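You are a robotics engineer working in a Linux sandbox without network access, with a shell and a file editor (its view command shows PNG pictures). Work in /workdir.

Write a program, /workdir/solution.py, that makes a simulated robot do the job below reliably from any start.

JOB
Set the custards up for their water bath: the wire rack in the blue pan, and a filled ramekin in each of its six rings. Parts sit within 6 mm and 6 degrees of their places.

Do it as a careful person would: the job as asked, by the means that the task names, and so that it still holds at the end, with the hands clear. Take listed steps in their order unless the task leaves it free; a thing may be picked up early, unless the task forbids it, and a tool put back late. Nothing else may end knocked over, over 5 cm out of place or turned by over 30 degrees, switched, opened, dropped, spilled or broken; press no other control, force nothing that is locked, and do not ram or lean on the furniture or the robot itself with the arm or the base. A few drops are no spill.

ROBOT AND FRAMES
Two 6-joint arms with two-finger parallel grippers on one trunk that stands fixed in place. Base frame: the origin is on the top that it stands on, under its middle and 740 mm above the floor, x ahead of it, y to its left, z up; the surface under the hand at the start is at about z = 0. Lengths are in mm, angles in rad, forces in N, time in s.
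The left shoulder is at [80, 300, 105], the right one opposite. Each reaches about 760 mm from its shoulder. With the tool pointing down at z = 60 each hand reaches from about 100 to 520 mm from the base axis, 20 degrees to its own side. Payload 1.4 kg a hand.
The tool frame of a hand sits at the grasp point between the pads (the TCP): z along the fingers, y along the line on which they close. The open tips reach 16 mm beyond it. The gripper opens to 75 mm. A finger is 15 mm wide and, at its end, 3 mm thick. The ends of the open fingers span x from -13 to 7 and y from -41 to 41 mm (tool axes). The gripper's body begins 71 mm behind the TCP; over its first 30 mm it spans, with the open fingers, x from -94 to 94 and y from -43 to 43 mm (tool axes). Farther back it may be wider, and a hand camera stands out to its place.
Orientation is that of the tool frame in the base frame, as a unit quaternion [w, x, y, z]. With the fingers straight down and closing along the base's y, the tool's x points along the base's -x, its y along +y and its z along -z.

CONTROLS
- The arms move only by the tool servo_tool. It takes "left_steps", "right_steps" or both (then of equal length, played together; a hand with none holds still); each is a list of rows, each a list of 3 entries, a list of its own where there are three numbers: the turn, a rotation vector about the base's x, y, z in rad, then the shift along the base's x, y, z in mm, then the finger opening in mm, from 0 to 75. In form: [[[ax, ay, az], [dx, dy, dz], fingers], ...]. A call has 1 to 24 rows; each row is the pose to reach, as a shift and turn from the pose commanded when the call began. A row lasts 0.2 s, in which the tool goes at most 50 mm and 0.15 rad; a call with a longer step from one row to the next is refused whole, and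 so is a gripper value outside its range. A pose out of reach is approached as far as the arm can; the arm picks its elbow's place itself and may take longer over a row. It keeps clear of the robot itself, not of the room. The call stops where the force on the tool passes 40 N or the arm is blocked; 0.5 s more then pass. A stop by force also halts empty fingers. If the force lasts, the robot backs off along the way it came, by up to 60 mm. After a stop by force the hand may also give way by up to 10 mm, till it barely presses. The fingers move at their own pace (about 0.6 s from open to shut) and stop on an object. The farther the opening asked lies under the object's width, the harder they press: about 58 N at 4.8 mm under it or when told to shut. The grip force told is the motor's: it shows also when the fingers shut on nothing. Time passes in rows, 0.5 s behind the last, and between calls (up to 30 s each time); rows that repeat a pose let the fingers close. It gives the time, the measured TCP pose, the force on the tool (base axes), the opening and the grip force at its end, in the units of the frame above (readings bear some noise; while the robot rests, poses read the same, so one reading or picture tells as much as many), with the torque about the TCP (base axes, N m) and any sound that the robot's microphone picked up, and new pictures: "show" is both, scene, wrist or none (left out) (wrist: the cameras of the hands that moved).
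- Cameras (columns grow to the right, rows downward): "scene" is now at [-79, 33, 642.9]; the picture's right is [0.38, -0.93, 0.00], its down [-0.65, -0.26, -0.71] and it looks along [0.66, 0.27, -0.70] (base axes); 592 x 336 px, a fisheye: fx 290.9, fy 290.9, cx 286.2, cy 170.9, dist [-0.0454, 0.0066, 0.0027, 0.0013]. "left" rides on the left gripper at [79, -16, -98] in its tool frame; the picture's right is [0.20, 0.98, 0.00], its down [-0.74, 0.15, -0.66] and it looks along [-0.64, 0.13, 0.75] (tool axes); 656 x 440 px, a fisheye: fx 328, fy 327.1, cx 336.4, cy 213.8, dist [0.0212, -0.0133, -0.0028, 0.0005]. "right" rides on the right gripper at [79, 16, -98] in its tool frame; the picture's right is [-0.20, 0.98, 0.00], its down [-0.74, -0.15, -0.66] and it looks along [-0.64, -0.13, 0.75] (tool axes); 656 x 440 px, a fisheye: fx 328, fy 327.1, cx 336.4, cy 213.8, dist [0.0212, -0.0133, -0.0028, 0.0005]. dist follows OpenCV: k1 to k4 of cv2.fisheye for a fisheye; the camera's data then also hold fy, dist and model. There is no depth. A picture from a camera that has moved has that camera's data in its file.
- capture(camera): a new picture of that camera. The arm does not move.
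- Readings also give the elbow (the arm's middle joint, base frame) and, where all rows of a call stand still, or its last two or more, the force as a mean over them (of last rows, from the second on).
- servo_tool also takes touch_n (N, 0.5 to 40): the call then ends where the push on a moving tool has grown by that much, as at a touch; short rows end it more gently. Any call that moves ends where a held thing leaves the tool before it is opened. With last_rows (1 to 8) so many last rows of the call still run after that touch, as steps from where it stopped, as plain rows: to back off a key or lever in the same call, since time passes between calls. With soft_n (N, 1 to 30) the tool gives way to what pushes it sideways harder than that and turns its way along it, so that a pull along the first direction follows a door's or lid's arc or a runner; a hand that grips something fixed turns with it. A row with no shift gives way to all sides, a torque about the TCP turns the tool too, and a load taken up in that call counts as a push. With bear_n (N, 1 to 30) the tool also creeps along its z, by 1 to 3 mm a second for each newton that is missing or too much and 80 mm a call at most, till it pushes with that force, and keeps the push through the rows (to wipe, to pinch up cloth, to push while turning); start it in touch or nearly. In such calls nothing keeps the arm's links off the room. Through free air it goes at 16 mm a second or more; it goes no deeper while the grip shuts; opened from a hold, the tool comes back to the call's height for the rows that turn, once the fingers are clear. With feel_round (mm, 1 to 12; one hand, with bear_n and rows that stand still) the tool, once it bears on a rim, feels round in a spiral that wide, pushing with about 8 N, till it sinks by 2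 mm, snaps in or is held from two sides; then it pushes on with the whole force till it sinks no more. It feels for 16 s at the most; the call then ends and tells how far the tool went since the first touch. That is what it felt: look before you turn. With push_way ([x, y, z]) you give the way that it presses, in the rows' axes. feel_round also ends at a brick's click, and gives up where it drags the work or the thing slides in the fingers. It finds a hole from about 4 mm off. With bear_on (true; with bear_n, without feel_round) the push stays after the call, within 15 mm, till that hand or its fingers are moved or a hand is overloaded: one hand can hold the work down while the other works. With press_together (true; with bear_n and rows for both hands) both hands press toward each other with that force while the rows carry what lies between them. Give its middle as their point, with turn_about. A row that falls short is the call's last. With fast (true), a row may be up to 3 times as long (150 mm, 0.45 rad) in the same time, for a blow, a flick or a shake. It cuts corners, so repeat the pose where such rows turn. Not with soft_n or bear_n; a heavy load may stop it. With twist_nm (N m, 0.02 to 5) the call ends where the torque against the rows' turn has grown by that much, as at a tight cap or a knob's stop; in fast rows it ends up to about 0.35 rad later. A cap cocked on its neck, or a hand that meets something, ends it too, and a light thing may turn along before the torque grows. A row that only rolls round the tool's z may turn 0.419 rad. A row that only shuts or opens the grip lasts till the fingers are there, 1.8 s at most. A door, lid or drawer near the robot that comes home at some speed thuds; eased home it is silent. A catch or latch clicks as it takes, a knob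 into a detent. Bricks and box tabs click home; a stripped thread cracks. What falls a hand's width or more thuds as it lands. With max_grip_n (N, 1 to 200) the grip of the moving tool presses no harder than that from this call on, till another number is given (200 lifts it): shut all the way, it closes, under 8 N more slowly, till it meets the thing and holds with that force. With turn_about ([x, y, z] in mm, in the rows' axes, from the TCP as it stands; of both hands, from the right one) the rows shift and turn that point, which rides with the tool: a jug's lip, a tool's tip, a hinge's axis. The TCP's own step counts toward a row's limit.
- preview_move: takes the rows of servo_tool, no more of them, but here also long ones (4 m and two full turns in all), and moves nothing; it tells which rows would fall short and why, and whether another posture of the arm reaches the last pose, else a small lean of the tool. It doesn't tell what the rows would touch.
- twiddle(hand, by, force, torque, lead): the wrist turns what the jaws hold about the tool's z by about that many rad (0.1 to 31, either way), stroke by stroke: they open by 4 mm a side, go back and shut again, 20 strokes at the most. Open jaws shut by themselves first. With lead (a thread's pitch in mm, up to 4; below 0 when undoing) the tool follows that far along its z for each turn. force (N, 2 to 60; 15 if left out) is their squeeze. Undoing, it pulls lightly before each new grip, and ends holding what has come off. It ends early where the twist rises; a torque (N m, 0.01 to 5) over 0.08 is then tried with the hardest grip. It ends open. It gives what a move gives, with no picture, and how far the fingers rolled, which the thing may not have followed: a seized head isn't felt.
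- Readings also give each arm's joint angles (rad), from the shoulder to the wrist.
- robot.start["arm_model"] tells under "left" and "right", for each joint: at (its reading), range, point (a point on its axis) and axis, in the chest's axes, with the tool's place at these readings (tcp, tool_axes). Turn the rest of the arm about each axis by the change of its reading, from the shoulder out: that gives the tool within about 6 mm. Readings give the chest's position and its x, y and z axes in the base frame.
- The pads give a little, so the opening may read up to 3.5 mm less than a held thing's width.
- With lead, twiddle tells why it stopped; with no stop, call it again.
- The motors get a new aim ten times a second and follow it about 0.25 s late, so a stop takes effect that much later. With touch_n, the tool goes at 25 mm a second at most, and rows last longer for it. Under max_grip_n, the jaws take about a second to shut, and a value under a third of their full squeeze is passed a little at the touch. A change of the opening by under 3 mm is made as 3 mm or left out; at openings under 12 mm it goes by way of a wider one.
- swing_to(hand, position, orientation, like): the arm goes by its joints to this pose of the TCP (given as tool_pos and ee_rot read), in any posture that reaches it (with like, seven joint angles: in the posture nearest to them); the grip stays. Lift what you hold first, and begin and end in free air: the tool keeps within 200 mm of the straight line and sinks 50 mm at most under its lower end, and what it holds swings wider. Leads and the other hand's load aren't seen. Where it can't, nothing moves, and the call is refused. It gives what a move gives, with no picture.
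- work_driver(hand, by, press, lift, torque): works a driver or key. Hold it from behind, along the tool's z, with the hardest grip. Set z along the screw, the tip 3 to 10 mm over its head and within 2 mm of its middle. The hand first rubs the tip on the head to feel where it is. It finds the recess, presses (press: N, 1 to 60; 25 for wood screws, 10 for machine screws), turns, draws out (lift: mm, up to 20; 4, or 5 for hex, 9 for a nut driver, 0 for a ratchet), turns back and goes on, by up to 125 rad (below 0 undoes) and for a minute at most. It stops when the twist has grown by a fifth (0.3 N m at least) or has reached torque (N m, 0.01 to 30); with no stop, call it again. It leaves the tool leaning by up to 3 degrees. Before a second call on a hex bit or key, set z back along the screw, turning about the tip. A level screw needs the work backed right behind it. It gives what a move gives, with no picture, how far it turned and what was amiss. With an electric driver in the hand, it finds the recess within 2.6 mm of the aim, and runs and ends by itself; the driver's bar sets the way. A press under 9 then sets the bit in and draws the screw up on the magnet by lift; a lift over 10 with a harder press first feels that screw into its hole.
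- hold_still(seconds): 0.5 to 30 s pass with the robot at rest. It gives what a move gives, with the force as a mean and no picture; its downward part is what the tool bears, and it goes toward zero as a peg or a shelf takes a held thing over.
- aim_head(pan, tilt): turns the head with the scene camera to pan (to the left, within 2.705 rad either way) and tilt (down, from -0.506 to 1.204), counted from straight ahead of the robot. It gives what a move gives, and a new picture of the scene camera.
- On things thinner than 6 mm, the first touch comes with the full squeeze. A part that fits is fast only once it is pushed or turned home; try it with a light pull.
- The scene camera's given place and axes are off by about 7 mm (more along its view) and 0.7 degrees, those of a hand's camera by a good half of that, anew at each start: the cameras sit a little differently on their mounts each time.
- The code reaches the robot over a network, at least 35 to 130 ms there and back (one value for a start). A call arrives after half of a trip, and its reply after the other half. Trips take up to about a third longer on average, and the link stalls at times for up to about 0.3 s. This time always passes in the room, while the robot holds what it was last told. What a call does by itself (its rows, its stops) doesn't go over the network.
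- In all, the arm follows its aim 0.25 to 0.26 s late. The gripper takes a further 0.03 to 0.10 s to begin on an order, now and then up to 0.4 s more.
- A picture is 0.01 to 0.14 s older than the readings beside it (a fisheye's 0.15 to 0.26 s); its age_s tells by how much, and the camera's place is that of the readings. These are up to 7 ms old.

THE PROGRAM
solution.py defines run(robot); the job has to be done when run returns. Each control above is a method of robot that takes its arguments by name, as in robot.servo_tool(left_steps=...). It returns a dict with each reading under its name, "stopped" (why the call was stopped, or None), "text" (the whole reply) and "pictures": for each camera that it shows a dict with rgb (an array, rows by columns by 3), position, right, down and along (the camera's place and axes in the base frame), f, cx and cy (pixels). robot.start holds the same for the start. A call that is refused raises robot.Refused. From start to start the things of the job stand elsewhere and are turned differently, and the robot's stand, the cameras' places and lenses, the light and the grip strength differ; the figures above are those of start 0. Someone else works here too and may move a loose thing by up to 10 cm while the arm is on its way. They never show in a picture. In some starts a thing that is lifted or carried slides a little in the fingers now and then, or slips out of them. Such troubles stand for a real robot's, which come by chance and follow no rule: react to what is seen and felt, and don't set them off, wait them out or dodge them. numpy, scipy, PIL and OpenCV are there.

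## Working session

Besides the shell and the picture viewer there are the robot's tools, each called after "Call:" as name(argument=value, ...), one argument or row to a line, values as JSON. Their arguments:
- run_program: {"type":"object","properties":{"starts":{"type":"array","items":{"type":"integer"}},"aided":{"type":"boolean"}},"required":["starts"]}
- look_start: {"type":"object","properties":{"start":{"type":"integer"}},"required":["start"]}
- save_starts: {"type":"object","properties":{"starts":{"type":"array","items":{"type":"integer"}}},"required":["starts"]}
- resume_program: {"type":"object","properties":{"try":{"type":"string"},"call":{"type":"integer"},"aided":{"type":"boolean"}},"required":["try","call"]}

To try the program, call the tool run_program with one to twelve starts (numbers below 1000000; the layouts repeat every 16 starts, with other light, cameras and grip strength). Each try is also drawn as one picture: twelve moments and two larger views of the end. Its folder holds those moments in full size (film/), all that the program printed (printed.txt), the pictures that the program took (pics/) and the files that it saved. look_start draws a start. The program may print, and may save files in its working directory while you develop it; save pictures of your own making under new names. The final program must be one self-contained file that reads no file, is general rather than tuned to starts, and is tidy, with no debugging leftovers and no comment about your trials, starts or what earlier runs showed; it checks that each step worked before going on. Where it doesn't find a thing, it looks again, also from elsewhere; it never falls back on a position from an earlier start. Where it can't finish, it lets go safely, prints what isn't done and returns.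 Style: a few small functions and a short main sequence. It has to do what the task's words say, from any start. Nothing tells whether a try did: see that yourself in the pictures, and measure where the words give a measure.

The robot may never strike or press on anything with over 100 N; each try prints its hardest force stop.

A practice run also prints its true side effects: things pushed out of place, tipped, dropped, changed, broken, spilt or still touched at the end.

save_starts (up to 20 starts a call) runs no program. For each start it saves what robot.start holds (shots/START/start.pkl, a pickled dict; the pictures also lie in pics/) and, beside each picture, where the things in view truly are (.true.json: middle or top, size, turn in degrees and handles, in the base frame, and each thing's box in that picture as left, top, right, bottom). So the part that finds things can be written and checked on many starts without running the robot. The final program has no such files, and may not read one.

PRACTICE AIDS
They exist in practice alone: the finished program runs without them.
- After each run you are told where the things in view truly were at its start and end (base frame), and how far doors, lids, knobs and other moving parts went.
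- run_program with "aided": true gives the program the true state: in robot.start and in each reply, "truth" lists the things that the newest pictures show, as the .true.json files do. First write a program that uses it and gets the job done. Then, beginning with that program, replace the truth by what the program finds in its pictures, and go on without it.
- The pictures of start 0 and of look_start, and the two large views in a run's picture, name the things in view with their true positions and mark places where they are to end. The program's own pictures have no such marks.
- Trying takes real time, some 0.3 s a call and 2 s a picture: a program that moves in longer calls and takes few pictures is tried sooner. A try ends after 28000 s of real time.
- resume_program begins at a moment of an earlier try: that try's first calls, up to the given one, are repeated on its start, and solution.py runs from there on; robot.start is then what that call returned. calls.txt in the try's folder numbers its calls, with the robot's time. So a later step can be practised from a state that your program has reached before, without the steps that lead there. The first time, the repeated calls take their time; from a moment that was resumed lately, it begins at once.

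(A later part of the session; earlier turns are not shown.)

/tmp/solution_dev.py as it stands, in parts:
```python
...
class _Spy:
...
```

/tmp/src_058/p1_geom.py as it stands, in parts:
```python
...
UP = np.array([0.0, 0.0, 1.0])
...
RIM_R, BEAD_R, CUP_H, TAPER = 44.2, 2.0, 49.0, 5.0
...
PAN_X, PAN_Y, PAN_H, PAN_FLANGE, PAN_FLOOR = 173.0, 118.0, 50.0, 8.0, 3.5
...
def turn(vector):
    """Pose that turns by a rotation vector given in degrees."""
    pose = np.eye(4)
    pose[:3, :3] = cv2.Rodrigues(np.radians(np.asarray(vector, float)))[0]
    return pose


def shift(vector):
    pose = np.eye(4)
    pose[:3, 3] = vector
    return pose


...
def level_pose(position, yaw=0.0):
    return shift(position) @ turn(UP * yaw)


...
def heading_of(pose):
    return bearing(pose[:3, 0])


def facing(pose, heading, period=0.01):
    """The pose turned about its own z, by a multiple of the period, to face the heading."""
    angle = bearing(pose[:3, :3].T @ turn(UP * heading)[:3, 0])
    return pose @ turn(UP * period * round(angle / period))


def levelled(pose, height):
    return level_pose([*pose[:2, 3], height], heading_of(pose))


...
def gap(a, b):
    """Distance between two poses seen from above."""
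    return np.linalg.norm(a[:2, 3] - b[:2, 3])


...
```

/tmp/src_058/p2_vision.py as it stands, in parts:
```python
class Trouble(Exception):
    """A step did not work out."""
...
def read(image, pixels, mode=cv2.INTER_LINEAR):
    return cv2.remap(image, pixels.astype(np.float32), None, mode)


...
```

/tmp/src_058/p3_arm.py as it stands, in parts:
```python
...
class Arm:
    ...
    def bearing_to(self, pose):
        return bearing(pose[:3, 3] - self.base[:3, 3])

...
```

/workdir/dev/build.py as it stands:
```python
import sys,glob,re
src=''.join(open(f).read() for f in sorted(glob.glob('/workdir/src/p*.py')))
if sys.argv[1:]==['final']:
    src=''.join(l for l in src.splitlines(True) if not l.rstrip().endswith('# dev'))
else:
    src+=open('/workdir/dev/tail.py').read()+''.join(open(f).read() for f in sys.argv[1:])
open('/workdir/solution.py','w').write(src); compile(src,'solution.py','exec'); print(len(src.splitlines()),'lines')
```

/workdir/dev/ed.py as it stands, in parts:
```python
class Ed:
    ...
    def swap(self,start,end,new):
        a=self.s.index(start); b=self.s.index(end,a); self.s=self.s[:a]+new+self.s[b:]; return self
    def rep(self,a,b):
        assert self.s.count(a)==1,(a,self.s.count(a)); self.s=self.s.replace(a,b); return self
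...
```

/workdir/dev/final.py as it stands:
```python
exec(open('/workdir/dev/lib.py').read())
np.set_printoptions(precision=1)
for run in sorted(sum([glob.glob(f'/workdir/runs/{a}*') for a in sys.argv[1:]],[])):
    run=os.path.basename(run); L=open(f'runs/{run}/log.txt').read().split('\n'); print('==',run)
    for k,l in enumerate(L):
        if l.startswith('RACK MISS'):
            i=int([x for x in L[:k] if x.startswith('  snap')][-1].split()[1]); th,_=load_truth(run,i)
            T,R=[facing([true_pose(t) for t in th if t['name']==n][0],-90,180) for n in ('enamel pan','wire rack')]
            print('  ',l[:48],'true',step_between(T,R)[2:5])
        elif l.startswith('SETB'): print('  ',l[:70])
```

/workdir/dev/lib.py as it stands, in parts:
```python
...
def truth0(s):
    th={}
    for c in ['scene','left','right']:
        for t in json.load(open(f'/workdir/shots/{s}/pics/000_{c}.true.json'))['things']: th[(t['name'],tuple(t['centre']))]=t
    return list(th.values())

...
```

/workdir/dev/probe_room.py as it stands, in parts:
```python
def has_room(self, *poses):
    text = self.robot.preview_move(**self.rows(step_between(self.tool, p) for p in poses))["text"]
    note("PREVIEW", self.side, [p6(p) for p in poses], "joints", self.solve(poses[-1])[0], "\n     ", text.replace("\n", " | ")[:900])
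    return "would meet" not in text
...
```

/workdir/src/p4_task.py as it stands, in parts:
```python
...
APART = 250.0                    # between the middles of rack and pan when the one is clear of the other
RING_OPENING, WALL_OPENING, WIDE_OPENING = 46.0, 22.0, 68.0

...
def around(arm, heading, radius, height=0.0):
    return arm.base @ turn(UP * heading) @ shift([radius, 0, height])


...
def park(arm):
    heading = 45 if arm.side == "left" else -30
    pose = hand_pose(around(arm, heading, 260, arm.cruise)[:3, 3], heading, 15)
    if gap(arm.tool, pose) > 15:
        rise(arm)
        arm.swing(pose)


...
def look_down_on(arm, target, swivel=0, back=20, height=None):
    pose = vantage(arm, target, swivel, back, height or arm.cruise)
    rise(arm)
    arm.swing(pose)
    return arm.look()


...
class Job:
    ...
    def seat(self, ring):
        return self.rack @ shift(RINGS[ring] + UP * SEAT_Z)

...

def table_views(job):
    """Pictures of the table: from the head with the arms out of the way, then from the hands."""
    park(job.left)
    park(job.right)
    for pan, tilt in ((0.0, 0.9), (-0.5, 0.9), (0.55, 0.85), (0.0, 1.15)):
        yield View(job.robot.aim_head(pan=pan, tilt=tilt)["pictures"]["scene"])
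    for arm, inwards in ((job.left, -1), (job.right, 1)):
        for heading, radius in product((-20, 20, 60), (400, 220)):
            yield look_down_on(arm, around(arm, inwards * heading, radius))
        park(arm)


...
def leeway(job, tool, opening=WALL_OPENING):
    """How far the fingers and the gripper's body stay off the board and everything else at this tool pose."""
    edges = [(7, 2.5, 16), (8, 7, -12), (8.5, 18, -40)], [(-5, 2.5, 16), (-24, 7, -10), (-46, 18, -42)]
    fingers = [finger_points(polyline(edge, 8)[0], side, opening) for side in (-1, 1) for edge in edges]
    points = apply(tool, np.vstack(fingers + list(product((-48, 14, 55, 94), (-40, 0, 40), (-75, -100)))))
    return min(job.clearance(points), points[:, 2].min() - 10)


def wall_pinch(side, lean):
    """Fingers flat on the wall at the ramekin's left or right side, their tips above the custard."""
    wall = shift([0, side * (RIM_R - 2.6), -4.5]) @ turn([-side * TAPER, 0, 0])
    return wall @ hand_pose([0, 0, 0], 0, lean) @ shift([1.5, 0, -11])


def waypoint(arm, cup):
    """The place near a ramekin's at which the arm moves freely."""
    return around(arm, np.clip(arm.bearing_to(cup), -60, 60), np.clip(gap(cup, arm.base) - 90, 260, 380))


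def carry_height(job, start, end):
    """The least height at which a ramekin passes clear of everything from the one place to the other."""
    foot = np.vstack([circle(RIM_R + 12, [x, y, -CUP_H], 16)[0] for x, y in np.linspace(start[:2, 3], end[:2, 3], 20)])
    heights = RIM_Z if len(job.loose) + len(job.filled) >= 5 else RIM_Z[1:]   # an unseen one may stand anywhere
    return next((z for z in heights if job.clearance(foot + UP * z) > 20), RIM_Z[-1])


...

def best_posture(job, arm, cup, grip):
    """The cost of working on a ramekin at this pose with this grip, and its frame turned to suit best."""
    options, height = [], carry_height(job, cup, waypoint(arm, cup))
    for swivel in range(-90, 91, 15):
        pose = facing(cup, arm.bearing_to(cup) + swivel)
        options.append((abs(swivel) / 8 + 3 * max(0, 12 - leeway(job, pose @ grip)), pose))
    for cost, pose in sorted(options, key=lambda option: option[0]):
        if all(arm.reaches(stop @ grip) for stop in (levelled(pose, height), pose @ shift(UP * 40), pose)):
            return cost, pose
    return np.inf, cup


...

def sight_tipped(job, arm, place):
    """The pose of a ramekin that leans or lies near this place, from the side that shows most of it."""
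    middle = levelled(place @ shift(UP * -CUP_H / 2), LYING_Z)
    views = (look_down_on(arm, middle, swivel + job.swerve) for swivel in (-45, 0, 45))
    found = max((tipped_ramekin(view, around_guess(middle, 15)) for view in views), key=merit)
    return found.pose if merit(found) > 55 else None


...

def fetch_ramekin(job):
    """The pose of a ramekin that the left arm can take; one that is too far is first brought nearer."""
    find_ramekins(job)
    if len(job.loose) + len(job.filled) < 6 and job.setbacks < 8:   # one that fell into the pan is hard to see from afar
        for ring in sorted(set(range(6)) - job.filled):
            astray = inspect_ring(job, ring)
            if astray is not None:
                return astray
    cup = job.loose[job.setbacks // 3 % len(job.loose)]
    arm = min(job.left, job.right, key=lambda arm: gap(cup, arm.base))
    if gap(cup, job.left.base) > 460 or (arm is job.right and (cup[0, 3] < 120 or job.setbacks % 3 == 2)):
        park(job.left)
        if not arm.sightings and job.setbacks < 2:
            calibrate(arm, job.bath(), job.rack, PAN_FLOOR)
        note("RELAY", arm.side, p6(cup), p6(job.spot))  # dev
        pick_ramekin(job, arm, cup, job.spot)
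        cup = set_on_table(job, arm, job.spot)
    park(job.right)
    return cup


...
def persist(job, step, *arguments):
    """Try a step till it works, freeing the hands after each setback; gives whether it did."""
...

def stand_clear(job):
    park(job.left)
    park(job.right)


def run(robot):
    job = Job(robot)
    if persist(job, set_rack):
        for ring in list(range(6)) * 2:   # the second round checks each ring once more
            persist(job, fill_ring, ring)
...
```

```bash
cd /workdir; grep -n -A1 "PREVIEW\|learn\|RELAY\|pinch" runs/059_start20009/log.txt | cut -c1-700 | head -90
```

```text
15:learn left [-0.   1.   0.9  3.7  1.2 -0.2 18.7 -3.9  5.2] [391.  233.7   3.4  -0.2   0.1 -85. ]
16-    . l t 1174.2 n 9 at [333.2 194.2 149.9] miss [ 0.2  0.3  0.8  0.6  1.2 -0.2] F [1.9, -1.2, 2.1] w 60.5  
--
19:learn left [-0.   0.5  1.   4.3  1.2  0.7 21.7 -3.2  3. ] [390.8 232.6   3.5  -0.1   0.  -84.4]
20-    . l t 1179.4 n 7 at [356.5 276.5 149.2] miss [-0.   0.1 -0.2 -0.8 -1.2 -0.8] F [-1.0, 0.5, -1.0] w 60.5  
--
23:learn left [-0.   0.2  1.1  4.7  1.2  0.5 23.3 -3.3  1.2] [391.8 234.9   3.5   0.1   0.  -84.5]
24-SETBACK 1180.5 begin
--
46:learn right [ 0.  -0.2 -0.4 -1.5 -0.3 -0.6 -7.8 -0.6 -3.5] [393.1 235.4   3.8   0.1   0.2 -84.9]
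47-    . r t 1207.2 n 8 at [374.6 119.  145.5] miss [-0.1  0.6  0.9 -2.8  2.7 -4.5] F [3.4, 3.7, 1.3] w 21.6  
--
50:learn right [ 0.  -0.3 -0.6 -1.7  0.4  0.7 -9.1  0.5 -5.2] [400.8 232.1   3.3   0.1   0.1 -86.8]
51-    . r t 1211.9 n 5 at [346.7 136.8 149.6] miss [-0.3 -0.3 -1.   3.8 -2.5 -0.4] F [-0.3, -0.8, -0.6] w 21.6  
--
54:learn right [ 0.  -0.5 -0.6 -1.6  0.4  0.8 -8.8  0.4 -6.2] [397.6 232.9   3.4   0.    0.2 -86.5]
55:RELAY right [ 158.7 -207.5   53.3   -5.8    0.     0. ] [155.  70.  49.   0.   0.   0.]
56-    . r t 1218.9 n 16 at [ 229.8 -254.6  153.2] miss [-0.   0.   0.6  0.3  2.1  3.2] F [1.4, 2.1, 0.0] w 21.6  
--
59:PREVIEW right [array([ 175.8, -230.2,   97.3,   12.3,   19.2, -116.1]), array([ 182.4, -228.6,   57.9,   12.3,   19.2, -116.1])] joints [ 24.5 -40.5 145.5  57.7  77.1 -37.4] 
60-      right hand would fall short: row 2 (row 2: the arm would meet the robot's body; short by 34.0 mm and 0.0 rad; no clear posture reaches the last pose from here; it does with the tool turned by [-0.087, 0.227, 0.07] rad about the base axes)
61:PREVIEW right [array([ 114.1, -173.1,   89.3,   25.4,    7.1, -144.6]), array([ 120.7, -171.5,   49.9,   25.4,    7.1, -144.6])] joints [ 77.9 -35.5 145.7  58.9 113.7  41. ] 
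62-      right hand would fall short: row 1, 2 (row 1: the arm would meet the robot's body; short by 75.0 mm and 0.454 rad; another posture of the arm reaches the last pose)
63:PREVIEW right [array([ 175.4, -230.9,   96.8,   14.3,   23.2, -115.9]), array([ 182. , -229.4,   57.4,   14.3,   23.2, -115.9])] joints [ 19.5 -45.  147.8  56.9  72.2 -41.1] 
64-      right hand would fall short: row 2 (row 2: the arm would meet the robot's body; short by 38.0 mm and 0.0 rad; no clear posture reaches the last pose from here; it does with the tool turned by [-0.087, 0.227, 0.087] rad about the base axes)
65:PREVIEW right [array([ 122.9, -167.5,   90.5,   30.3,    4. , -160.1]), array([ 129.5, -166. ,   51.1,   30.3,    4. , -160.1])] joints [ 79.2 -33.5 145.2  59.8 120.   57.4] 
66-      right hand would fall short: row 1, 2 (row 1: the arm would meet the robot's body; short by 80.0 mm and 0.628 rad; another posture of the arm reaches the last pose)
67:PREVIEW right [array([ 180.3, -221.8,   97.5,    9.5,   28.3, -100.1]), array([ 186.9, -220.3,   58. ,    9.5,   28.3, -100.1])] joints [ 16.6 -41.7 146.9  58.   64.3 -58.5] 
68-      every row is in reach
69:   pinch -1 27 91.33 30.65
70:PREVIEW right [array([ 122.2, -167.8,   89.9,   34.2,    5.4, -159.4]), array([ 128.8, -166.2,   50.5,   34.2,    5.4, -159.4])] joints [ 84.9 -34.9 147.   60.2 125.4  62.5] 
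71-      right hand would fall short: row 1, 2 (row 1: the arm would meet the robot's body; short by 85.0 mm and 0.663 rad; another posture of the arm reaches the last pose)
72:PREVIEW right [array([ 121.6, -168.1,   89.2,   37.8,    6.8, -158.6]), array([ 128.2, -166.5,   49.8,   37.8,    6.8, -158.6])] joints [ 90.9 -35.4 148.7  61.1 131.   68.5] 
73-      right hand would fall short: row 1, 2 (row 1: the arm would meet the robot's body; short by 88.0 mm and 0.681 rad; another posture of the arm reaches the last pose)
74:PREVIEW right [array([ 121. , -168.3,   88.4,   41.1,    8.1, -157.7]), array([ 127.6, -166.7,   49. ,   41.1,    8.1, -157.7])] joints [ 97.  -34.6 150.1  62.7 136.4  75.5] 
75-      right hand would fall short: row 1, 2 (row 1: the arm would meet the robot's body; short by 90.0 mm and 0.716 rad; another posture of the arm reaches the last pose)
--
114:PREVIEW left [array([114.2,  83.3,  95. ,  -1. , -13.2,  65. ]), array([113.8,  83.1,  55. ,  -1. , -13.2,  65. ])] joints [ 85.9 -14.8 131.8  43.8  86.9 -28.9] 
115-      every row is in reach
116:   pinch -1 12 27.89 -45.0
117:PREVIEW left [array([189.9,  81.3,  94.2,  -0.9, -13.2, 112.2]), array([189.5,  81. ,  54.2,  -0.9, -13.2, 112.2])] joints [ 60.1  -5.8 124.7  44.   81.4  -8.2] 
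118-      every row is in reach
119:   pinch 1 12 12.0 0.0
120-    . l t 1278.8 n 4 at [142.7  98.2 149.5] miss [ 0.   0.   0.1 -0.1  0.2 -0.3] F [0.7, -1.4, 0.9] w 27.5  
```

```bash
cd /workdir; cat > /tmp/e3.py <<'EOF'
exec(open('/workdir/dev/ed.py').read())
with Ed('p4_task.py') as e:
    e.swap('def best_posture(', 'def sight_tipped(', '''def best_posture(job, arm, cup, grip, preview=False):
    """The cost of working on a ramekin at this pose with this grip, and its frame turned to suit best."""
    options, height = [], carry_height(job, cup, waypoint(arm, cup))
    for swivel in range(-90, 91, 15):
        pose = facing(cup, arm.bearing_to(cup) + swivel)
        options.append((abs(swivel) / 8 + 3 * max(0, 12 - leeway(job, pose @ grip)), pose))
    for cost, pose in sorted(options, key=lambda option: option[0]):
        stops = [stop @ grip for stop in (levelled(pose, height), pose @ shift(UP * 40), pose)]
        if all(map(arm.reaches, stops)) and (not preview or arm.has_room(*stops[1:])):
            return cost, pose
    return np.inf, cup


def best_pinch(job, arm, cup, goal):
    """The grip that suits both the ramekin and its goal best, and the ramekin's frame for it.

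    After a setback, the two sides of the ramekin are favoured by turns.
    """
    best, shunned = (np.inf, None, None), (-1) ** job.setbacks
    for lean, side in product(range(12, 50, 5), (-1, 1)):
        grip, cost = wall_pinch(side, lean), lean + (side == shunned) * 5 * job.setbacks
        if cost < best[0]:
            cost += best_posture(job, arm, goal, grip)[0]
        if cost < best[0]:
            extra, pose = best_posture(job, arm, cup, grip, preview=True)
            best = min(best, (cost + extra, grip, pose), key=lambda option: option[0])
            note("   pinch", side, lean, cost + extra, heading_of(pose) - arm.bearing_to(pose))  # dev
    if best[1] is None:
        raise Trouble("a ramekin is out of reach")
    return best[1:]


''')
EOF
python3 /tmp/e3.py
cat > dev/cover_live.py <<'EOF'

def run(robot):
    job = Job(robot); job.pan = level_pose([386, 235, 0], -86); job.rack = job.pan @ shift(UP * PAN_FLOOR)
    spot = shift([160, 30, CUP_H]); job.filled = set(range(5))
    global note
    quiet, note = note, lambda *a: None
    rng = np.random.default_rng(int(abs(robot.start["left_contact_force"][0] * 1000)))
    park(job.left); park(job.right)
    for arm in (job.right, job.left):
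        for bearing_, r in product((-30, 0, 30, 55, 80, 110), (95, 110, 125, 140)):
            out = []
            place = around(job.right, bearing_, r, CUP_H)
            arm.errors = np.zeros(9)
            try: look_down_on(arm, place)
            except Trouble as t: quiet(arm.side, bearing_, r, "look", t); continue
            for k, tilt in ((0, 0), (1, 0), (-1, 0), (1, -13), (-1, -13), (0, 13)):
                arm.errors = np.array([0, -1, -1, -3, 1, 2, -13, 0, -8.]) * k
                cup = place @ turn([0, tilt, 0]) if not tilt else shift(UP * 6) @ place @ turn([0, tilt, 0])
                try:
                    grip, pose = best_pinch(job, arm, cup, spot if arm is job.right else job.seat(5))
                    side = np.sign(grip[1, 3]); lean = np.degrees(np.arcsin(grip[0, 2]))
                    out.append(f"{side:+.0f}/{lean:.0f}/{(heading_of(pose) - arm.bearing_to(pose) + 180) % 360 - 180:+.0f}/lw{leeway(job, pose @ grip):.0f}")
                except Trouble: out.append("XXXXXX")
            quiet(arm.side, bearing_, r, place[:2, 3], *out)
        arm.errors = np.zeros(9)
        park(arm)
EOF
python3 dev/build.py dev/cover_live.py
```

```text
1432 lines
```

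Call:
run_program(
  starts=[7],
  aided=true,
)

```text
start 7: the program ran to its end; ended at 688 s after 3919 calls; force stops 0; side effects: none; picture: runs/060_start7/film.png
truly, at the start (base frame, mm): enamel pan middle [329.0, 200.0, 25.0], turned -87.0 degrees; wire rack middle [328.0, 522.0, 47.0], turned 3.0 degrees; filled ramekin middle [210.0, -229.0, 34.0], turned 158.0 degrees; filled ramekin middle [343.0, -223.0, 34.0], turned 165.0 degrees; filled ramekin middle [465.0, -261.0, 34.0], turned -111.0 degrees; filled ramekin middle [227.0, -79.0, 34.0], turned -28.0 degrees; filled ramekin middle [345.0, -93.0, 34.0], turned -5.0 degrees; filled ramekin middle [463.0, -107.0, 34.0], turned 18.0 degrees; ramekin board middle [338.0, -152.0, 5.0], turned -97.0 degrees; bath leaflet middle [573.0, 180.0, 133.0], turned -90.0 degrees
truly, at the end (base frame, mm): enamel pan middle [329.0, 200.0, 25.0], turned -87.0 degrees; wire rack middle [328.0, 522.0, 47.0], turned 3.0 degrees; filled ramekin middle [210.0, -229.0, 34.0], turned 158.0 degrees; filled ramekin middle [343.0, -223.0, 34.0], turned 165.0 degrees; filled ramekin middle [465.0, -261.0, 34.0], turned -111.0 degrees; filled ramekin middle [227.0, -79.0, 34.0], turned -28.0 degrees; filled ramekin middle [345.0, -93.0, 34.0], turned -5.0 degrees; filled ramekin middle [463.0, -107.0, 34.0], turned 18.0 degrees; ramekin board middle [338.0, -152.0, 5.0], turned -97.0 degrees; bath leaflet middle [573.0, 180.0, 133.0], turned -90.0 degrees
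```

```bash
cd /workdir; grep -v "^    \.\|CREPT" runs/060_start7/log.txt | cut -c1-200
```

```text
right -30 95 [ 142.2 -347.4] XXXXXX XXXXXX XXXXXX XXXXXX XXXXXX XXXXXX
right -30 110 [ 155.2 -354.9] +1/22/-15/lw-33 +1/27/+0/lw-58 +1/17/-45/lw15 XXXXXX -1/12/+31/lw-14 -1/22/+16/lw-32
right -30 125 [ 168.2 -362.4] -1/17/+30/lw-1 +1/22/-15/lw-32 -1/12/+45/lw28 +1/22/-16/lw-32 -1/12/+46/lw15 -1/17/+31/lw8
right -30 140 [ 181.1 -369.9] -1/17/+45/lw29 -1/22/+30/lw6 -1/12/+45/lw30 -1/22/+31/lw3 -1/12/+46/lw26 -1/12/+31/lw20
right 0 95 [ 154.9 -299.9] XXXXXX XXXXXX XXXXXX XXXXXX XXXXXX XXXXXX
right 0 110 [ 169.9 -299.9] +1/22/-15/lw-33 XXXXXX -1/12/+30/lw-6 XXXXXX -1/12/+31/lw-14 -1/22/+16/lw-32
right 0 125 [ 184.9 -299.9] -1/17/+30/lw-1 +1/22/-15/lw-32 -1/12/+45/lw28 +1/22/-16/lw-32 -1/12/+46/lw15 -1/17/+31/lw8
right 0 140 [ 199.9 -299.9] -1/17/+45/lw29 -1/22/+30/lw6 -1/12/+45/lw30 -1/22/+31/lw3 -1/12/+46/lw26 -1/12/+31/lw20
right 30 95 [ 142.2 -252.4] XXXXXX XXXXXX XXXXXX XXXXXX XXXXXX XXXXXX
right 30 110 [ 155.2 -244.9] +1/22/-15/lw-33 XXXXXX -1/17/+45/lw15 XXXXXX -1/17/+46/lw5 -1/22/+16/lw-32
right 30 125 [ 168.2 -237.4] -1/17/+30/lw-1 +1/32/-30/lw-1 -1/12/+45/lw28 +1/22/-16/lw-32 -1/12/+46/lw15 -1/17/+31/lw8
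right 30 140 [ 181.1 -229.9] -1/17/+45/lw29 -1/22/+30/lw6 -1/12/+45/lw30 -1/27/+31/lw3 -1/12/+46/lw26 -1/12/+31/lw20
right 55 95 [ 114.4 -222.1] XXXXXX XXXXXX XXXXXX XXXXXX XXXXXX XXXXXX
right 55 110 [ 123.  -209.8] +1/22/-15/lw-33 XXXXXX -1/12/+45/lw16 XXXXXX -1/12/+46/lw6 -1/22/+16/lw-32
right 55 125 [ 131.6 -197.5] -1/17/+30/lw-1 +1/22/-15/lw-32 -1/12/+45/lw28 +1/22/-16/lw-32 -1/12/+46/lw15 -1/17/+31/lw8
right 55 140 [ 140.2 -185.2] -1/17/+45/lw29 +1/22/-30/lw6 -1/12/+45/lw30 +1/22/-31/lw3 -1/12/+46/lw26 -1/12/+31/lw20
right 80 95 [  76.4 -206.3] XXXXXX XXXXXX XXXXXX XXXXXX XXXXXX XXXXXX
right 80 110 [  79.  -191.6] XXXXXX XXXXXX -1/12/+45/lw16 XXXXXX -1/12/+46/lw6 XXXXXX
right 80 125 [  81.6 -176.8] -1/17/+30/lw-1 XXXXXX -1/12/+45/lw28 XXXXXX -1/12/+46/lw15 -1/17/+31/lw8
right 80 140 [  84.2 -162. ] -1/17/+45/lw29 +1/22/-30/lw6 -1/12/+45/lw30 +1/22/-31/lw3 -1/12/+46/lw26 -1/12/+31/lw20
right 110 95 [  27.4 -210.6] XXXXXX XXXXXX -1/12/+45/lw5 XXXXXX -1/12/+46/lw-6 XXXXXX
right 110 110 [  22.3 -196.5] XXXXXX XXXXXX -1/12/+45/lw16 XXXXXX -1/12/+61/lw17 XXXXXX
right 110 125 [  17.1 -182.4] -1/17/+30/lw-1 XXXXXX -1/12/+45/lw24 +1/27/+16/lw-56 -1/12/+46/lw15 -1/17/+31/lw8
right 110 140 [  12.  -168.3] -1/17/+45/lw15 +1/27/-30/lw5 -1/17/+45/lw15 +1/27/-31/lw3 -1/12/+46/lw26 -1/17/+31/lw14
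left -30 95 [ 142.2 -347.4] XXXXXX XXXXXX XXXXXX XXXXXX XXXXXX XXXXXX
left -30 110 [ 155.2 -354.9] XXXXXX XXXXXX XXXXXX XXXXXX XXXXXX XXXXXX
left -30 125 [ 168.2 -362.4] XXXXXX XXXXXX XXXXXX XXXXXX XXXXXX XXXXXX
left -30 140 [ 181.1 -369.9] XXXXXX XXXXXX XXXXXX XXXXXX XXXXXX XXXXXX
left 0 95 look the hand is held up
left 0 110 [ 169.9 -299.9] +1/42/+15/lw26 +1/47/+0/lw20 +1/42/+15/lw26 +1/47/-1/lw28 +1/47/-1/lw28 +1/42/+14/lw22
left 0 125 [ 184.9 -299.9] +1/42/+30/lw26 +1/47/+0/lw20 +1/42/+15/lw26 +1/47/-1/lw28 +1/42/+14/lw31 +1/42/+29/lw24
left 0 140 [ 199.9 -299.9] +1/47/-0/lw20 +1/47/+15/lw20 +1/42/+15/lw26 +1/47/+14/lw20 +1/42/+14/lw31 +1/47/-1/lw15
left 30 95 [ 142.2 -252.4] +1/32/+15/lw27 +1/37/+0/lw27 +1/32/+15/lw27 +1/37/+1/lw18 XXXXXX +1/32/+15/lw21
left 30 110 [ 155.2 -244.9] +1/32/+15/lw27 +1/32/+30/lw27 +1/32/+15/lw27 +1/32/+30/lw24 +1/32/+1/lw30 +1/32/+15/lw21
left 30 125 [ 168.2 -237.4] +1/32/+15/lw27 +1/32/+15/lw27 +1/32/+0/lw27 +1/32/+15/lw42 +1/32/+1/lw42 +1/32/+15/lw21
left 30 140 [ 181.1 -229.9] +1/32/+0/lw27 +1/32/+15/lw27 +1/27/+30/lw28 +1/32/+15/lw42 +1/27/+29/lw42 +1/32/+1/lw21
left 55 95 [ 114.4 -222.1] +1/27/+15/lw28 +1/27/+30/lw28 XXXXXX +1/32/+16/lw15 XXXXXX +1/27/+16/lw23
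left 55 110 [ 123.  -209.8] +1/27/-0/lw28 +1/27/+15/lw28 +1/22/+30/lw29 +1/32/+1/lw30 +1/32/+16/lw30 +1/27/+1/lw25
left 55 125 [ 131.6 -197.5] +1/22/+30/lw29 +1/27/+0/lw28 +1/22/+15/lw29 +1/27/+16/lw41 +1/27/+1/lw39 +1/22/+31/lw23
left 55 140 [ 140.2 -185.2] +1/22/+15/lw29 +1/22/+30/lw29 +1/17/+45/lw29 +1/27/+1/lw42 +1/22/+16/lw43 +1/22/+16/lw23
left 80 95 [  76.4 -206.3] XXXXXX +1/27/+60/lw-4 XXXXXX +1/42/+61/lw2 XXXXXX XXXXXX
left 80 110 [  79.  -191.6] XXXXXX +1/27/-0/lw28 XXXXXX +1/32/+1/lw23 XXXXXX XXXXXX
left 80 125 [  81.6 -176.8] +1/22/+0/lw25 +1/27/+0/lw22 XXXXXX +1/32/+1/lw22 XXXXXX +1/22/+1/lw22
left 80 140 [  84.2 -162. ] +1/22/-0/lw21 +1/22/-0/lw21 +1/22/-0/lw21 +1/27/+1/lw20 +1/27/+1/lw20 +1/22/+1/lw19
left 110 95 [  27.4 -210.6] XXXXXX XXXXXX -1/27/+0/lw3 XXXXXX -1/37/+15/lw11 XXXXXX
left 110 110 [  22.3 -196.5] -1/22/-60/lw27 -1/27/-60/lw27 -1/22/-60/lw27 -1/32/-46/lw18 -1/37/-46/lw17 -1/22/-60/lw10
left 110 125 [  17.1 -182.4] -1/22/-60/lw13 +1/32/-15/lw16 -1/17/-60/lw14 -1/32/-60/lw31 -1/32/-60/lw31 -1/47/-75/lw7
left 110 140 [  12.  -168.3] -1/22/-75/lw8 +1/27/-15/lw10 -1/17/-75/lw11 +1/32/-16/lw17 -1/22/-60/lw19 +1/42/-46/lw17
```

```bash
cd /workdir; cat > /tmp/e4.py <<'EOF'
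exec(open('/workdir/dev/ed.py').read())
with Ed('p4_task.py') as e:
    e.rep('''def fetch_ramekin(job):
''','''def arm_for(job, cup):
    """The arm that takes a loose ramekin with less strain; after some setbacks, the other one if it may reach."""
    def strain(arm):
        reach = gap(cup, arm.base)
        if reach < CRAMPED:
            return FAR_REACH - 50
        return 0 if arm is job.left and reach < EASY_REACH and cup[0, 3] > 120 else reach

    first, second = sorted((job.left, job.right), key=strain)
    return second if job.setbacks % 4 == 3 and strain(second) < FAR_REACH else first


def fetch_ramekin(job):
''')
    e.rep('''    arm = min(job.left, job.right, key=lambda arm: gap(cup, arm.base))
    if gap(cup, job.left.base) > 460 or (arm is job.right and (cup[0, 3] < 120 or job.setbacks % 3 == 2)):
        park(job.left)
''','''    arm = arm_for(job, cup)
    if arm is job.right or gap(cup, arm.base) > EASY_REACH:
        stand_clear(job)
''')
    e.rep('''def stand_clear(job):
    park(job.left)
    park(job.right)


''','')
    e.rep('''def table_views(job):
    """Pictures of the table: from the head with the arms out of the way, then from the hands."""
    park(job.left)
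    park(job.right)
''','''def stand_clear(job):
    park(job.left)
    park(job.right)


def table_views(job):
    """Pictures of the table: from the head with the arms out of the way, then from the hands."""
    stand_clear(job)
''')
    e.rep('''RING_OPENING, WALL''','''CRAMPED, EASY_REACH, FAR_REACH = 135.0, 460.0, 620.0   # distances of a ramekin from an arm's base
RING_OPENING, WALL''')
EOF
python3 /tmp/e4.py; python3 dev/build.py; python3 - <<'EOF'
exec(open('/workdir/dev/lib.py').read())
for s in range(16):
    c=np.array([t['centre'] for t in truth0(s) if 'filled' in t['name']])
    r=np.hypot(c[:,0]-80,c[:,1]+300); l=np.hypot(c[:,0]-80,c[:,1]-300); k=r.argmin()
    print(s,len(c),c[k],round(r[k]),round(l[k]), 'min left', round(l.min()))
EOF
```

```text
1418 lines
0 6 [ 194. -211.   31.] 145 524 min left 288
1 6 [ 211. -231.   24.] 148 547 min left 222
2 6 [ 165. -206.   30.] 127 513 min left 220
3 6 [ 227. -235.   30.] 161 555 min left 375
4 6 [ 181. -256.   24.] 110 565 min left 296
5 6 [ 191. -228.   30.] 132 540 min left 344
6 6 [ 249. -154.   34.] 223 484 min left 296
7 6 [ 210. -229.   34.] 148 545 min left 407
8 6 [ 155. -192.   31.] 131 498 min left 378
9 6 [ 154. -203.   31.] 122 508 min left 300
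10 6 [ 163. -135.   32.] 185 443 min left 295
11 6 [163. -94.  34.] 222 403 min left 261
12 6 [ 192. -230.   30.] 132 542 min left 367
13 6 [ 155. -164.   24.] 155 470 min left 363
14 6 [ 302. -207.   34.] 241 553 min left 339
15 6 [ 228. -181.   34.] 190 503 min left 327
```

Call:
run_program(
  starts=[146,148,149,152,153,156],
  aided=true,
)

```text
start 146: the program ran to its end; ended at 942 s after 629 calls; force stops 0; side effects: none; picture: runs/061_start146/film.png
truly, at the start (base frame, mm): enamel pan middle [369.0, 240.0, 25.0], turned -88.0 degrees; wire rack middle [353.0, 549.0, 47.0], turned 0.0 degrees; filled ramekin middle [165.0, -206.0, 30.0], turned 12.0 degrees; filled ramekin middle [326.0, -152.0, 34.0], turned -75.0 degrees; filled ramekin middle [468.0, -247.0, 30.0], turned 55.0 degrees; filled ramekin middle [188.0, 108.0, 24.0], turned -96.0 degrees; filled ramekin middle [344.0, -35.0, 34.0], turned -6.0 degrees; filled ramekin middle [528.0, -106.0, 30.0], turned -141.0 degrees; bath leaflet middle [630.0, 223.0, 133.0], turned -89.0 degrees; ramekin board middle [335.0, -93.0, 5.0], turned -98.0 degrees
truly, at the end (base frame, mm): enamel pan middle [369.0, 240.0, 25.0], turned -88.0 degrees; wire rack middle [369.0, 241.0, 51.0], turned -88.0 degrees; filled ramekin middle [425.0, 135.0, 37.0], turned 32.0 degrees; filled ramekin middle [311.0, 348.0, 37.0], turned 71.0 degrees; filled ramekin middle [318.0, 132.0, 37.0], turned 163.0 degrees; filled ramekin middle [422.0, 351.0, 37.0], turned -31.0 degrees; filled ramekin middle [422.0, 244.0, 37.0], turned 66.0 degrees; filled ramekin middle [315.0, 240.0, 37.0], turned 18.0 degrees; ramekin board middle [335.0, -93.0, 5.0], turned -98.0 degrees
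Setback: the rack does not sit in the middle of the pan
The rack and all six ramekins are set.

start 148: the program ran to its end; ended at 890 s after 621 calls; force stops 0; side effects: none; picture: runs/061_start148/film.png
truly, at the start (base frame, mm): enamel pan middle [389.0, 224.0, 25.0], turned -90.0 degrees; wire rack middle [344.0, 558.0, 47.0], turned 5.0 degrees; filled ramekin middle [181.0, -256.0, 24.0], turned 100.0 degrees; filled ramekin middle [385.0, -153.0, 34.0], turned -1.0 degrees; filled ramekin middle [539.0, -187.0, 30.0], turned 67.0 degrees; filled ramekin middle [126.0, 8.0, 24.0], turned 7.0 degrees; filled ramekin middle [337.0, -42.0, 34.0], turned 4.0 degrees; filled ramekin middle [494.0, -64.0, 34.0], turned 174.0 degrees; ramekin board middle [339.0, -102.0, 5.0], turned -88.0 degrees; bath leaflet middle [627.0, 212.0, 133.0], turned -91.0 degrees
truly, at the end (base frame, mm): enamel pan middle [389.0, 224.0, 25.0], turned -90.0 degrees; wire rack middle [388.0, 223.0, 51.0], turned -90.0 degrees; filled ramekin middle [335.0, 224.0, 37.0], turned -77.0 degrees; filled ramekin middle [443.0, 115.0, 37.0], turned 153.0 degrees; filled ramekin middle [334.0, 116.0, 37.0], turned -179.0 degrees; filled ramekin middle [443.0, 330.0, 37.0], turned 163.0 degrees; filled ramekin middle [444.0, 224.0, 37.0], turned 75.0 degrees; filled ramekin middle [335.0, 331.0, 37.0], turned 27.0 degrees; ramekin board middle [339.0, -102.0, 5.0], turned -88.0 degrees
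The rack and all six ramekins are set.

start 149: the program ran to its end; ended at 959 s after 625 calls; force stops 0; side effects: none; picture: runs/061_start149/film.png
truly, at the start (base frame, mm): enamel pan middle [391.0, 242.0, 25.0], turned -89.0 degrees; wire rack middle [344.0, 550.0, 47.0], turned 1.0 degrees; filled ramekin middle [191.0, -228.0, 30.0], turned -33.0 degrees; filled ramekin middle [354.0, -242.0, 30.0], turned -84.0 degrees; filled ramekin middle [542.0, -225.0, 31.0], turned 31.0 degrees; filled ramekin middle [233.0, -8.0, 34.0], turned -95.0 degrees; filled ramekin middle [371.0, -46.0, 34.0], turned 0.0 degrees; filled ramekin middle [490.0, -50.0, 34.0], turned 23.0 degrees; ramekin board middle [369.0, -105.0, 5.0], turned -92.0 degrees; bath leaflet middle [628.0, 245.0, 133.0], turned -91.0 degrees
truly, at the end (base frame, mm): enamel pan middle [391.0, 242.0, 25.0], turned -89.0 degrees; wire rack middle [390.0, 244.0, 51.0], turned -89.0 degrees; filled ramekin middle [447.0, 134.0, 37.0], turned 17.0 degrees; filled ramekin middle [336.0, 243.0, 37.0], turned 8.0 degrees; filled ramekin middle [337.0, 135.0, 37.0], turned 137.0 degrees; filled ramekin middle [444.0, 353.0, 37.0], turned -25.0 degrees; filled ramekin middle [444.0, 244.0, 37.0], turned 139.0 degrees; filled ramekin middle [335.0, 351.0, 37.0], turned -121.0 degrees; ramekin board middle [369.0, -105.0, 5.0], turned -92.0 degrees
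The rack and all six ramekins are set.

start 152: the program ran to its end; ended at 961 s after 636 calls; force stops 0; side effects: none; picture: runs/061_start152/film.png
truly, at the start (base frame, mm): enamel pan middle [372.0, 227.0, 25.0], turned -89.0 degrees; wire rack middle [383.0, 575.0, 47.0], turned -1.0 degrees; filled ramekin middle [155.0, -192.0, 31.0], turned -168.0 degrees; filled ramekin middle [408.0, -235.0, 31.0], turned 175.0 degrees; filled ramekin middle [534.0, -227.0, 29.0], turned -128.0 degrees; filled ramekin middle [219.0, -52.0, 34.0], turned -21.0 degrees; filled ramekin middle [338.0, -52.0, 34.0], turned 2.0 degrees; filled ramekin middle [544.0, -68.0, 24.0], turned -13.0 degrees; bath leaflet middle [609.0, 232.0, 133.0], turned -88.0 degrees; ramekin board middle [338.0, -111.0, 5.0], turned -90.0 degrees
truly, at the end (base frame, mm): enamel pan middle [372.0, 227.0, 25.0], turned -89.0 degrees; wire rack middle [373.0, 227.0, 51.0], turned -89.0 degrees; filled ramekin middle [430.0, 119.0, 37.0], turned 1.0 degrees; filled ramekin middle [319.0, 226.0, 37.0], turned -97.0 degrees; filled ramekin middle [320.0, 118.0, 37.0], turned -11.0 degrees; filled ramekin middle [424.0, 336.0, 37.0], turned 51.0 degrees; filled ramekin middle [427.0, 227.0, 37.0], turned 25.0 degrees; filled ramekin middle [317.0, 333.0, 37.0], turned 132.0 degrees; ramekin board middle [338.0, -111.0, 5.0], turned -90.0 degrees; bath leaflet middle [609.0, 232.0, 133.0], turned -88.0 degrees
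Setback: stopped in row 7 (left hand): the held thing left the tool; the commanded pose is now the measured one
Setback: the ramekin has been moved
The rack and all six ramekins are set.

start 153: the program ran to its end; ended at 929 s after 647 calls; force stops 0; side effects: none; picture: runs/061_start153/film.png
truly, at the start (base frame, mm): enamel pan middle [386.0, 235.0, 25.0], turned -86.0 degrees; wire rack middle [414.0, 566.0, 47.0], turned 0.0 degrees; filled ramekin middle [154.0, -203.0, 31.0], turned -103.0 degrees; filled ramekin middle [292.0, -192.0, 34.0], turned -127.0 degrees; filled ramekin middle [480.0, -151.0, 34.0], turned -6.0 degrees; filled ramekin middle [129.0, 4.0, 29.0], turned -28.0 degrees; filled ramekin middle [329.0, -27.0, 34.0], turned 4.0 degrees; filled ramekin middle [447.0, -22.0, 34.0], turned 27.0 degrees; bath leaflet middle [623.0, 230.0, 133.0], turned -90.0 degrees; ramekin board middle [331.0, -86.0, 5.0], turned -88.0 degrees
truly, at the end (base frame, mm): enamel pan middle [386.0, 235.0, 25.0], turned -86.0 degrees; wire rack middle [388.0, 237.0, 51.0], turned -85.0 degrees; filled ramekin middle [453.0, 134.0, 37.0], turned 41.0 degrees; filled ramekin middle [336.0, 232.0, 37.0], turned -20.0 degrees; filled ramekin middle [343.0, 126.0, 37.0], turned 103.0 degrees; filled ramekin middle [435.0, 349.0, 37.0], turned 150.0 degrees; filled ramekin middle [444.0, 241.0, 37.0], turned 47.0 degrees; filled ramekin middle [327.0, 339.0, 37.0], turned -143.0 degrees; ramekin board middle [331.0, -86.0, 5.0], turned -88.0 degrees
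Setback: the rack does not sit in the middle of the pan
Setback: stopped in row 6 (right hand): the held thing left the tool; the commanded pose is now the measured one
The rack and all six ramekins are set.

start 156: the program ran to its end; ended at 858 s after 567 calls; force stops 0; side effects: none; picture: runs/061_start156/film.png
truly, at the start (base frame, mm): enamel pan middle [374.0, 209.0, 25.0], turned -90.0 degrees; wire rack middle [362.0, 578.0, 47.0], turned -1.0 degrees; filled ramekin middle [192.0, -230.0, 30.0], turned -34.0 degrees; filled ramekin middle [364.0, -245.0, 24.0], turned -92.0 degrees; filled ramekin middle [474.0, -187.0, 34.0], turned -178.0 degrees; filled ramekin middle [232.0, -34.0, 34.0], turned -21.0 degrees; filled ramekin middle [351.0, -34.0, 34.0], turned 2.0 degrees; filled ramekin middle [469.0, -33.0, 34.0], turned 25.0 degrees; bath leaflet middle [623.0, 230.0, 133.0], turned -90.0 degrees; ramekin board middle [351.0, -93.0, 5.0], turned -90.0 degrees
truly, at the end (base frame, mm): enamel pan middle [318.0, 223.0, 25.0], turned -90.0 degrees; wire rack middle [316.0, 224.0, 51.0], turned -90.0 degrees; filled ramekin middle [262.0, 331.0, 37.0], turned 44.0 degrees; filled ramekin middle [263.0, 223.0, 37.0], turned 7.0 degrees; filled ramekin middle [265.0, 115.0, 37.0], turned -137.0 degrees; filled ramekin middle [369.0, 333.0, 37.0], turned 49.0 degrees; filled ramekin middle [371.0, 225.0, 37.0], turned 66.0 degrees; filled ramekin middle [372.0, 115.0, 37.0], turned 72.0 degrees; ramekin board middle [351.0, -93.0, 5.0], turned -90.0 degrees
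The rack and all six ramekins are set.
```

```bash
cd /workdir; grep -H "RELAY" runs/061*/log.txt | cut -c1-150; awk '/RELAY left/{f=1} f{print; n++} n>62{exit}' runs/061_start148/log.txt | grep -v "snap\|cup?" | cut -c1-190; python3 dev/final.py 061
```

```text
runs/061_start146/log.txt:RELAY right [ 154.4 -200.5   50.1    1.7   -7.7    0.1] [140. 100.  49.   0.   0.   0.]
runs/061_start146/log.txt:RELAY right [ 318.8 -142.3   51.2    1.7   -0.8    0. ] [140. 100.  49.   0.   0.   0.]
runs/061_start146/log.txt:RELAY right [519.5 -93.6  51.6   9.4  -1.9   0.2] [140. 100.  49.   0.   0.   0.]
runs/061_start146/log.txt:RELAY right [ 455.8 -238.5   51.6    1.2   -8.5    0.1] [140. 100.  49.   0.   0.   0.]
runs/061_start148/log.txt:RELAY right [ 385.8 -154.2   51.3    2.5    0.4   -0. ] [155.  55.  49.   0.   0.   0.]
runs/061_start148/log.txt:RELAY right [488.6 -63.5  52.6   0.1   0.1   0. ] [155.  55.  49.   0.   0.   0.]
runs/061_start148/log.txt:RELAY right [ 178.6 -257.8   50.8    1.9   -0.7    0. ] [155.  55.  49.   0.   0.   0.]
runs/061_start148/log.txt:RELAY right [ 538.8 -184.9   51.     7.8   -0.3    0. ] [155.  55.  49.   0.   0.   0.]
runs/061_start149/log.txt:RELAY right [376.9 -55.4  53.5   3.6   1.    0.1] [155.  40.  49.   0.   0.   0.]
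runs/061_start149/log.txt:RELAY right [ 190.2 -241.4   51.4   -1.1   -7.3   -0.1] [155.  40.  49.   0.   0.   0.]
runs/061_start149/log.txt:RELAY right [496.8 -61.1  53.9   2.9   1.2   0.1] [155.  40.  49.   0.   0.   0.]
runs/061_start149/log.txt:RELAY right [ 354.1 -257.1   51.6    1.2   -7.8    0.1] [155.  40.  49.   0.   0.   0.]
runs/061_start149/log.txt:RELAY right [ 549.3 -241.1   51.7    9.4   -5.5    0.5] [155.  40.  49.   0.   0.   0.]
runs/061_start152/log.txt:RELAY right [ 155.7 -183.7   53.8   -6.2    0.    -0. ] [155.  55.  49.   0.   0.   0.]
runs/061_start152/log.txt:RELAY right [554.7 -58.8  52.8   0.   -0.5   0. ] [155.  55.  49.   0.   0.   0.]
runs/061_start152/log.txt:RELAY right [ 419.5 -234.9   51.6    1.4   -9.7    0.1] [155.  55.  49.   0.   0.   0.]
runs/061_start152/log.txt:RELAY right [ 549.6 -223.6   52.6    7.1   -4.8    0.3] [155.  55.  49.   0.   0.   0.]
runs/061_start153/log.txt:RELAY right [455.  -16.2  52.8  -1.2  -1.1  -0. ] [155.  85.  49.   0.   0.   0.]
runs/061_start153/log.txt:RELAY right [ 158.8 -196.8   50.5   -5.1   -3.9   -0.2] [155.  85.  49.   0.   0.   0.]
runs/061_start153/log.txt:RELAY right [457.6 -40.   52.9  -0.6   0.4   0. ] [155.  85.  49.   0.   0.   0.]
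runs/061_start153/log.txt:RELAY right [ 301.7 -185.9   51.     2.4   -1.2    0. ] [155.  85.  49.   0.   0.   0.]
runs/061_start153/log.txt:RELAY right [ 491.  -144.1   52.1    1.9   -1.3    0. ] [155.  85.  49.   0.   0.   0.]
runs/061_start156/log.txt:RELAY right [473.6 -33.6  54.    1.9  -1.5  -0.1] [260. -65.  49.   0.   0.   0.]
runs/061_start156/log.txt:RELAY right [ 198.9 -230.1   49.5    3.3   -9.2    0.2] [260. -65.  49.   0.   0.   0.]
runs/061_start156/log.txt:RELAY right [ 362.6 -239.6   50.6    3.4   -2.4    0.1] [260. -65.  49.   0.   0.   0.]
runs/061_start156/log.txt:RELAY right [ 479.5 -185.5   51.7    2.8   -1.1    0. ] [260. -65.  49.   0.   0.   0.]
== 061_start146
   RACK MISS 0.99 [-0.  -0.   0.3  4.1 -0.2  3.3] 0 true [0. 3. 0.]
   SETBACK 114.5 the rack does not sit in the middle of the pan
   RACK MISS 1.0 [ 0.  -0.   0.4  3.8 -0.1  3.3] 0. true [0. 3. 0.]
   RACK MISS 0.99 [-0.  -0.   0.4  0.6  1.3  3.3] 0 true [ 0. -1.  1.]
== 061_start148
   RACK MISS 0.99 [-0.  -0.   0.4 -0.2 -0.8  3.3] 0 true [ 0. -1. -1.]
== 061_start149
   RACK MISS 1.0 [-0.  -0.  -0.2 -0.6  1.5  3.2] 1. true [-0. -1.  2.]
== 061_start152
   RACK MISS 1.0 [-0.  -0.   0.3  1.1 -0.6  3.2] 0. true [-0.  1.  0.]
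   SETBACK 255.5 stopped in row 7 (left hand): the held thing left the to
   SETBACK 450.6 the ramekin has been moved
== 061_start153
   RACK MISS 1.0 [ 0.  -0.   0.2  2.6  2.1  3.2] 0. true [1. 2. 2.]
   SETBACK 114.0 the rack does not sit in the middle of the pan
   RACK MISS 1.0 [ 0.  -0.   0.2  2.2  2.   3.2] 0. true [1. 2. 2.]
   SETBACK 324.2 stopped in row 6 (right hand): the held thing left the t
== 061_start156
   RACK MISS 0.99 [-0.   0.   1.  -0.9  1.1  3.2] 0 true [ 0. -2.  1.]
```

```bash
cd /workdir; cat > dev/leftfar.py <<'EOF'

_plain_find = find_ramekins
def find_ramekins(job):
    _plain_find(job)
    job.loose.sort(key=partial(gap, job.right.base))
def arm_for(job, cup): return job.left
def run(robot):
    robot = _Spy(robot)
    job = Job(robot)
    persist(job, set_rack)
    persist(job, fill_ring, 0)
    persist(job, stand_clear)
EOF
python3 dev/build.py dev/leftfar.py
```

```text
1430 lines
```

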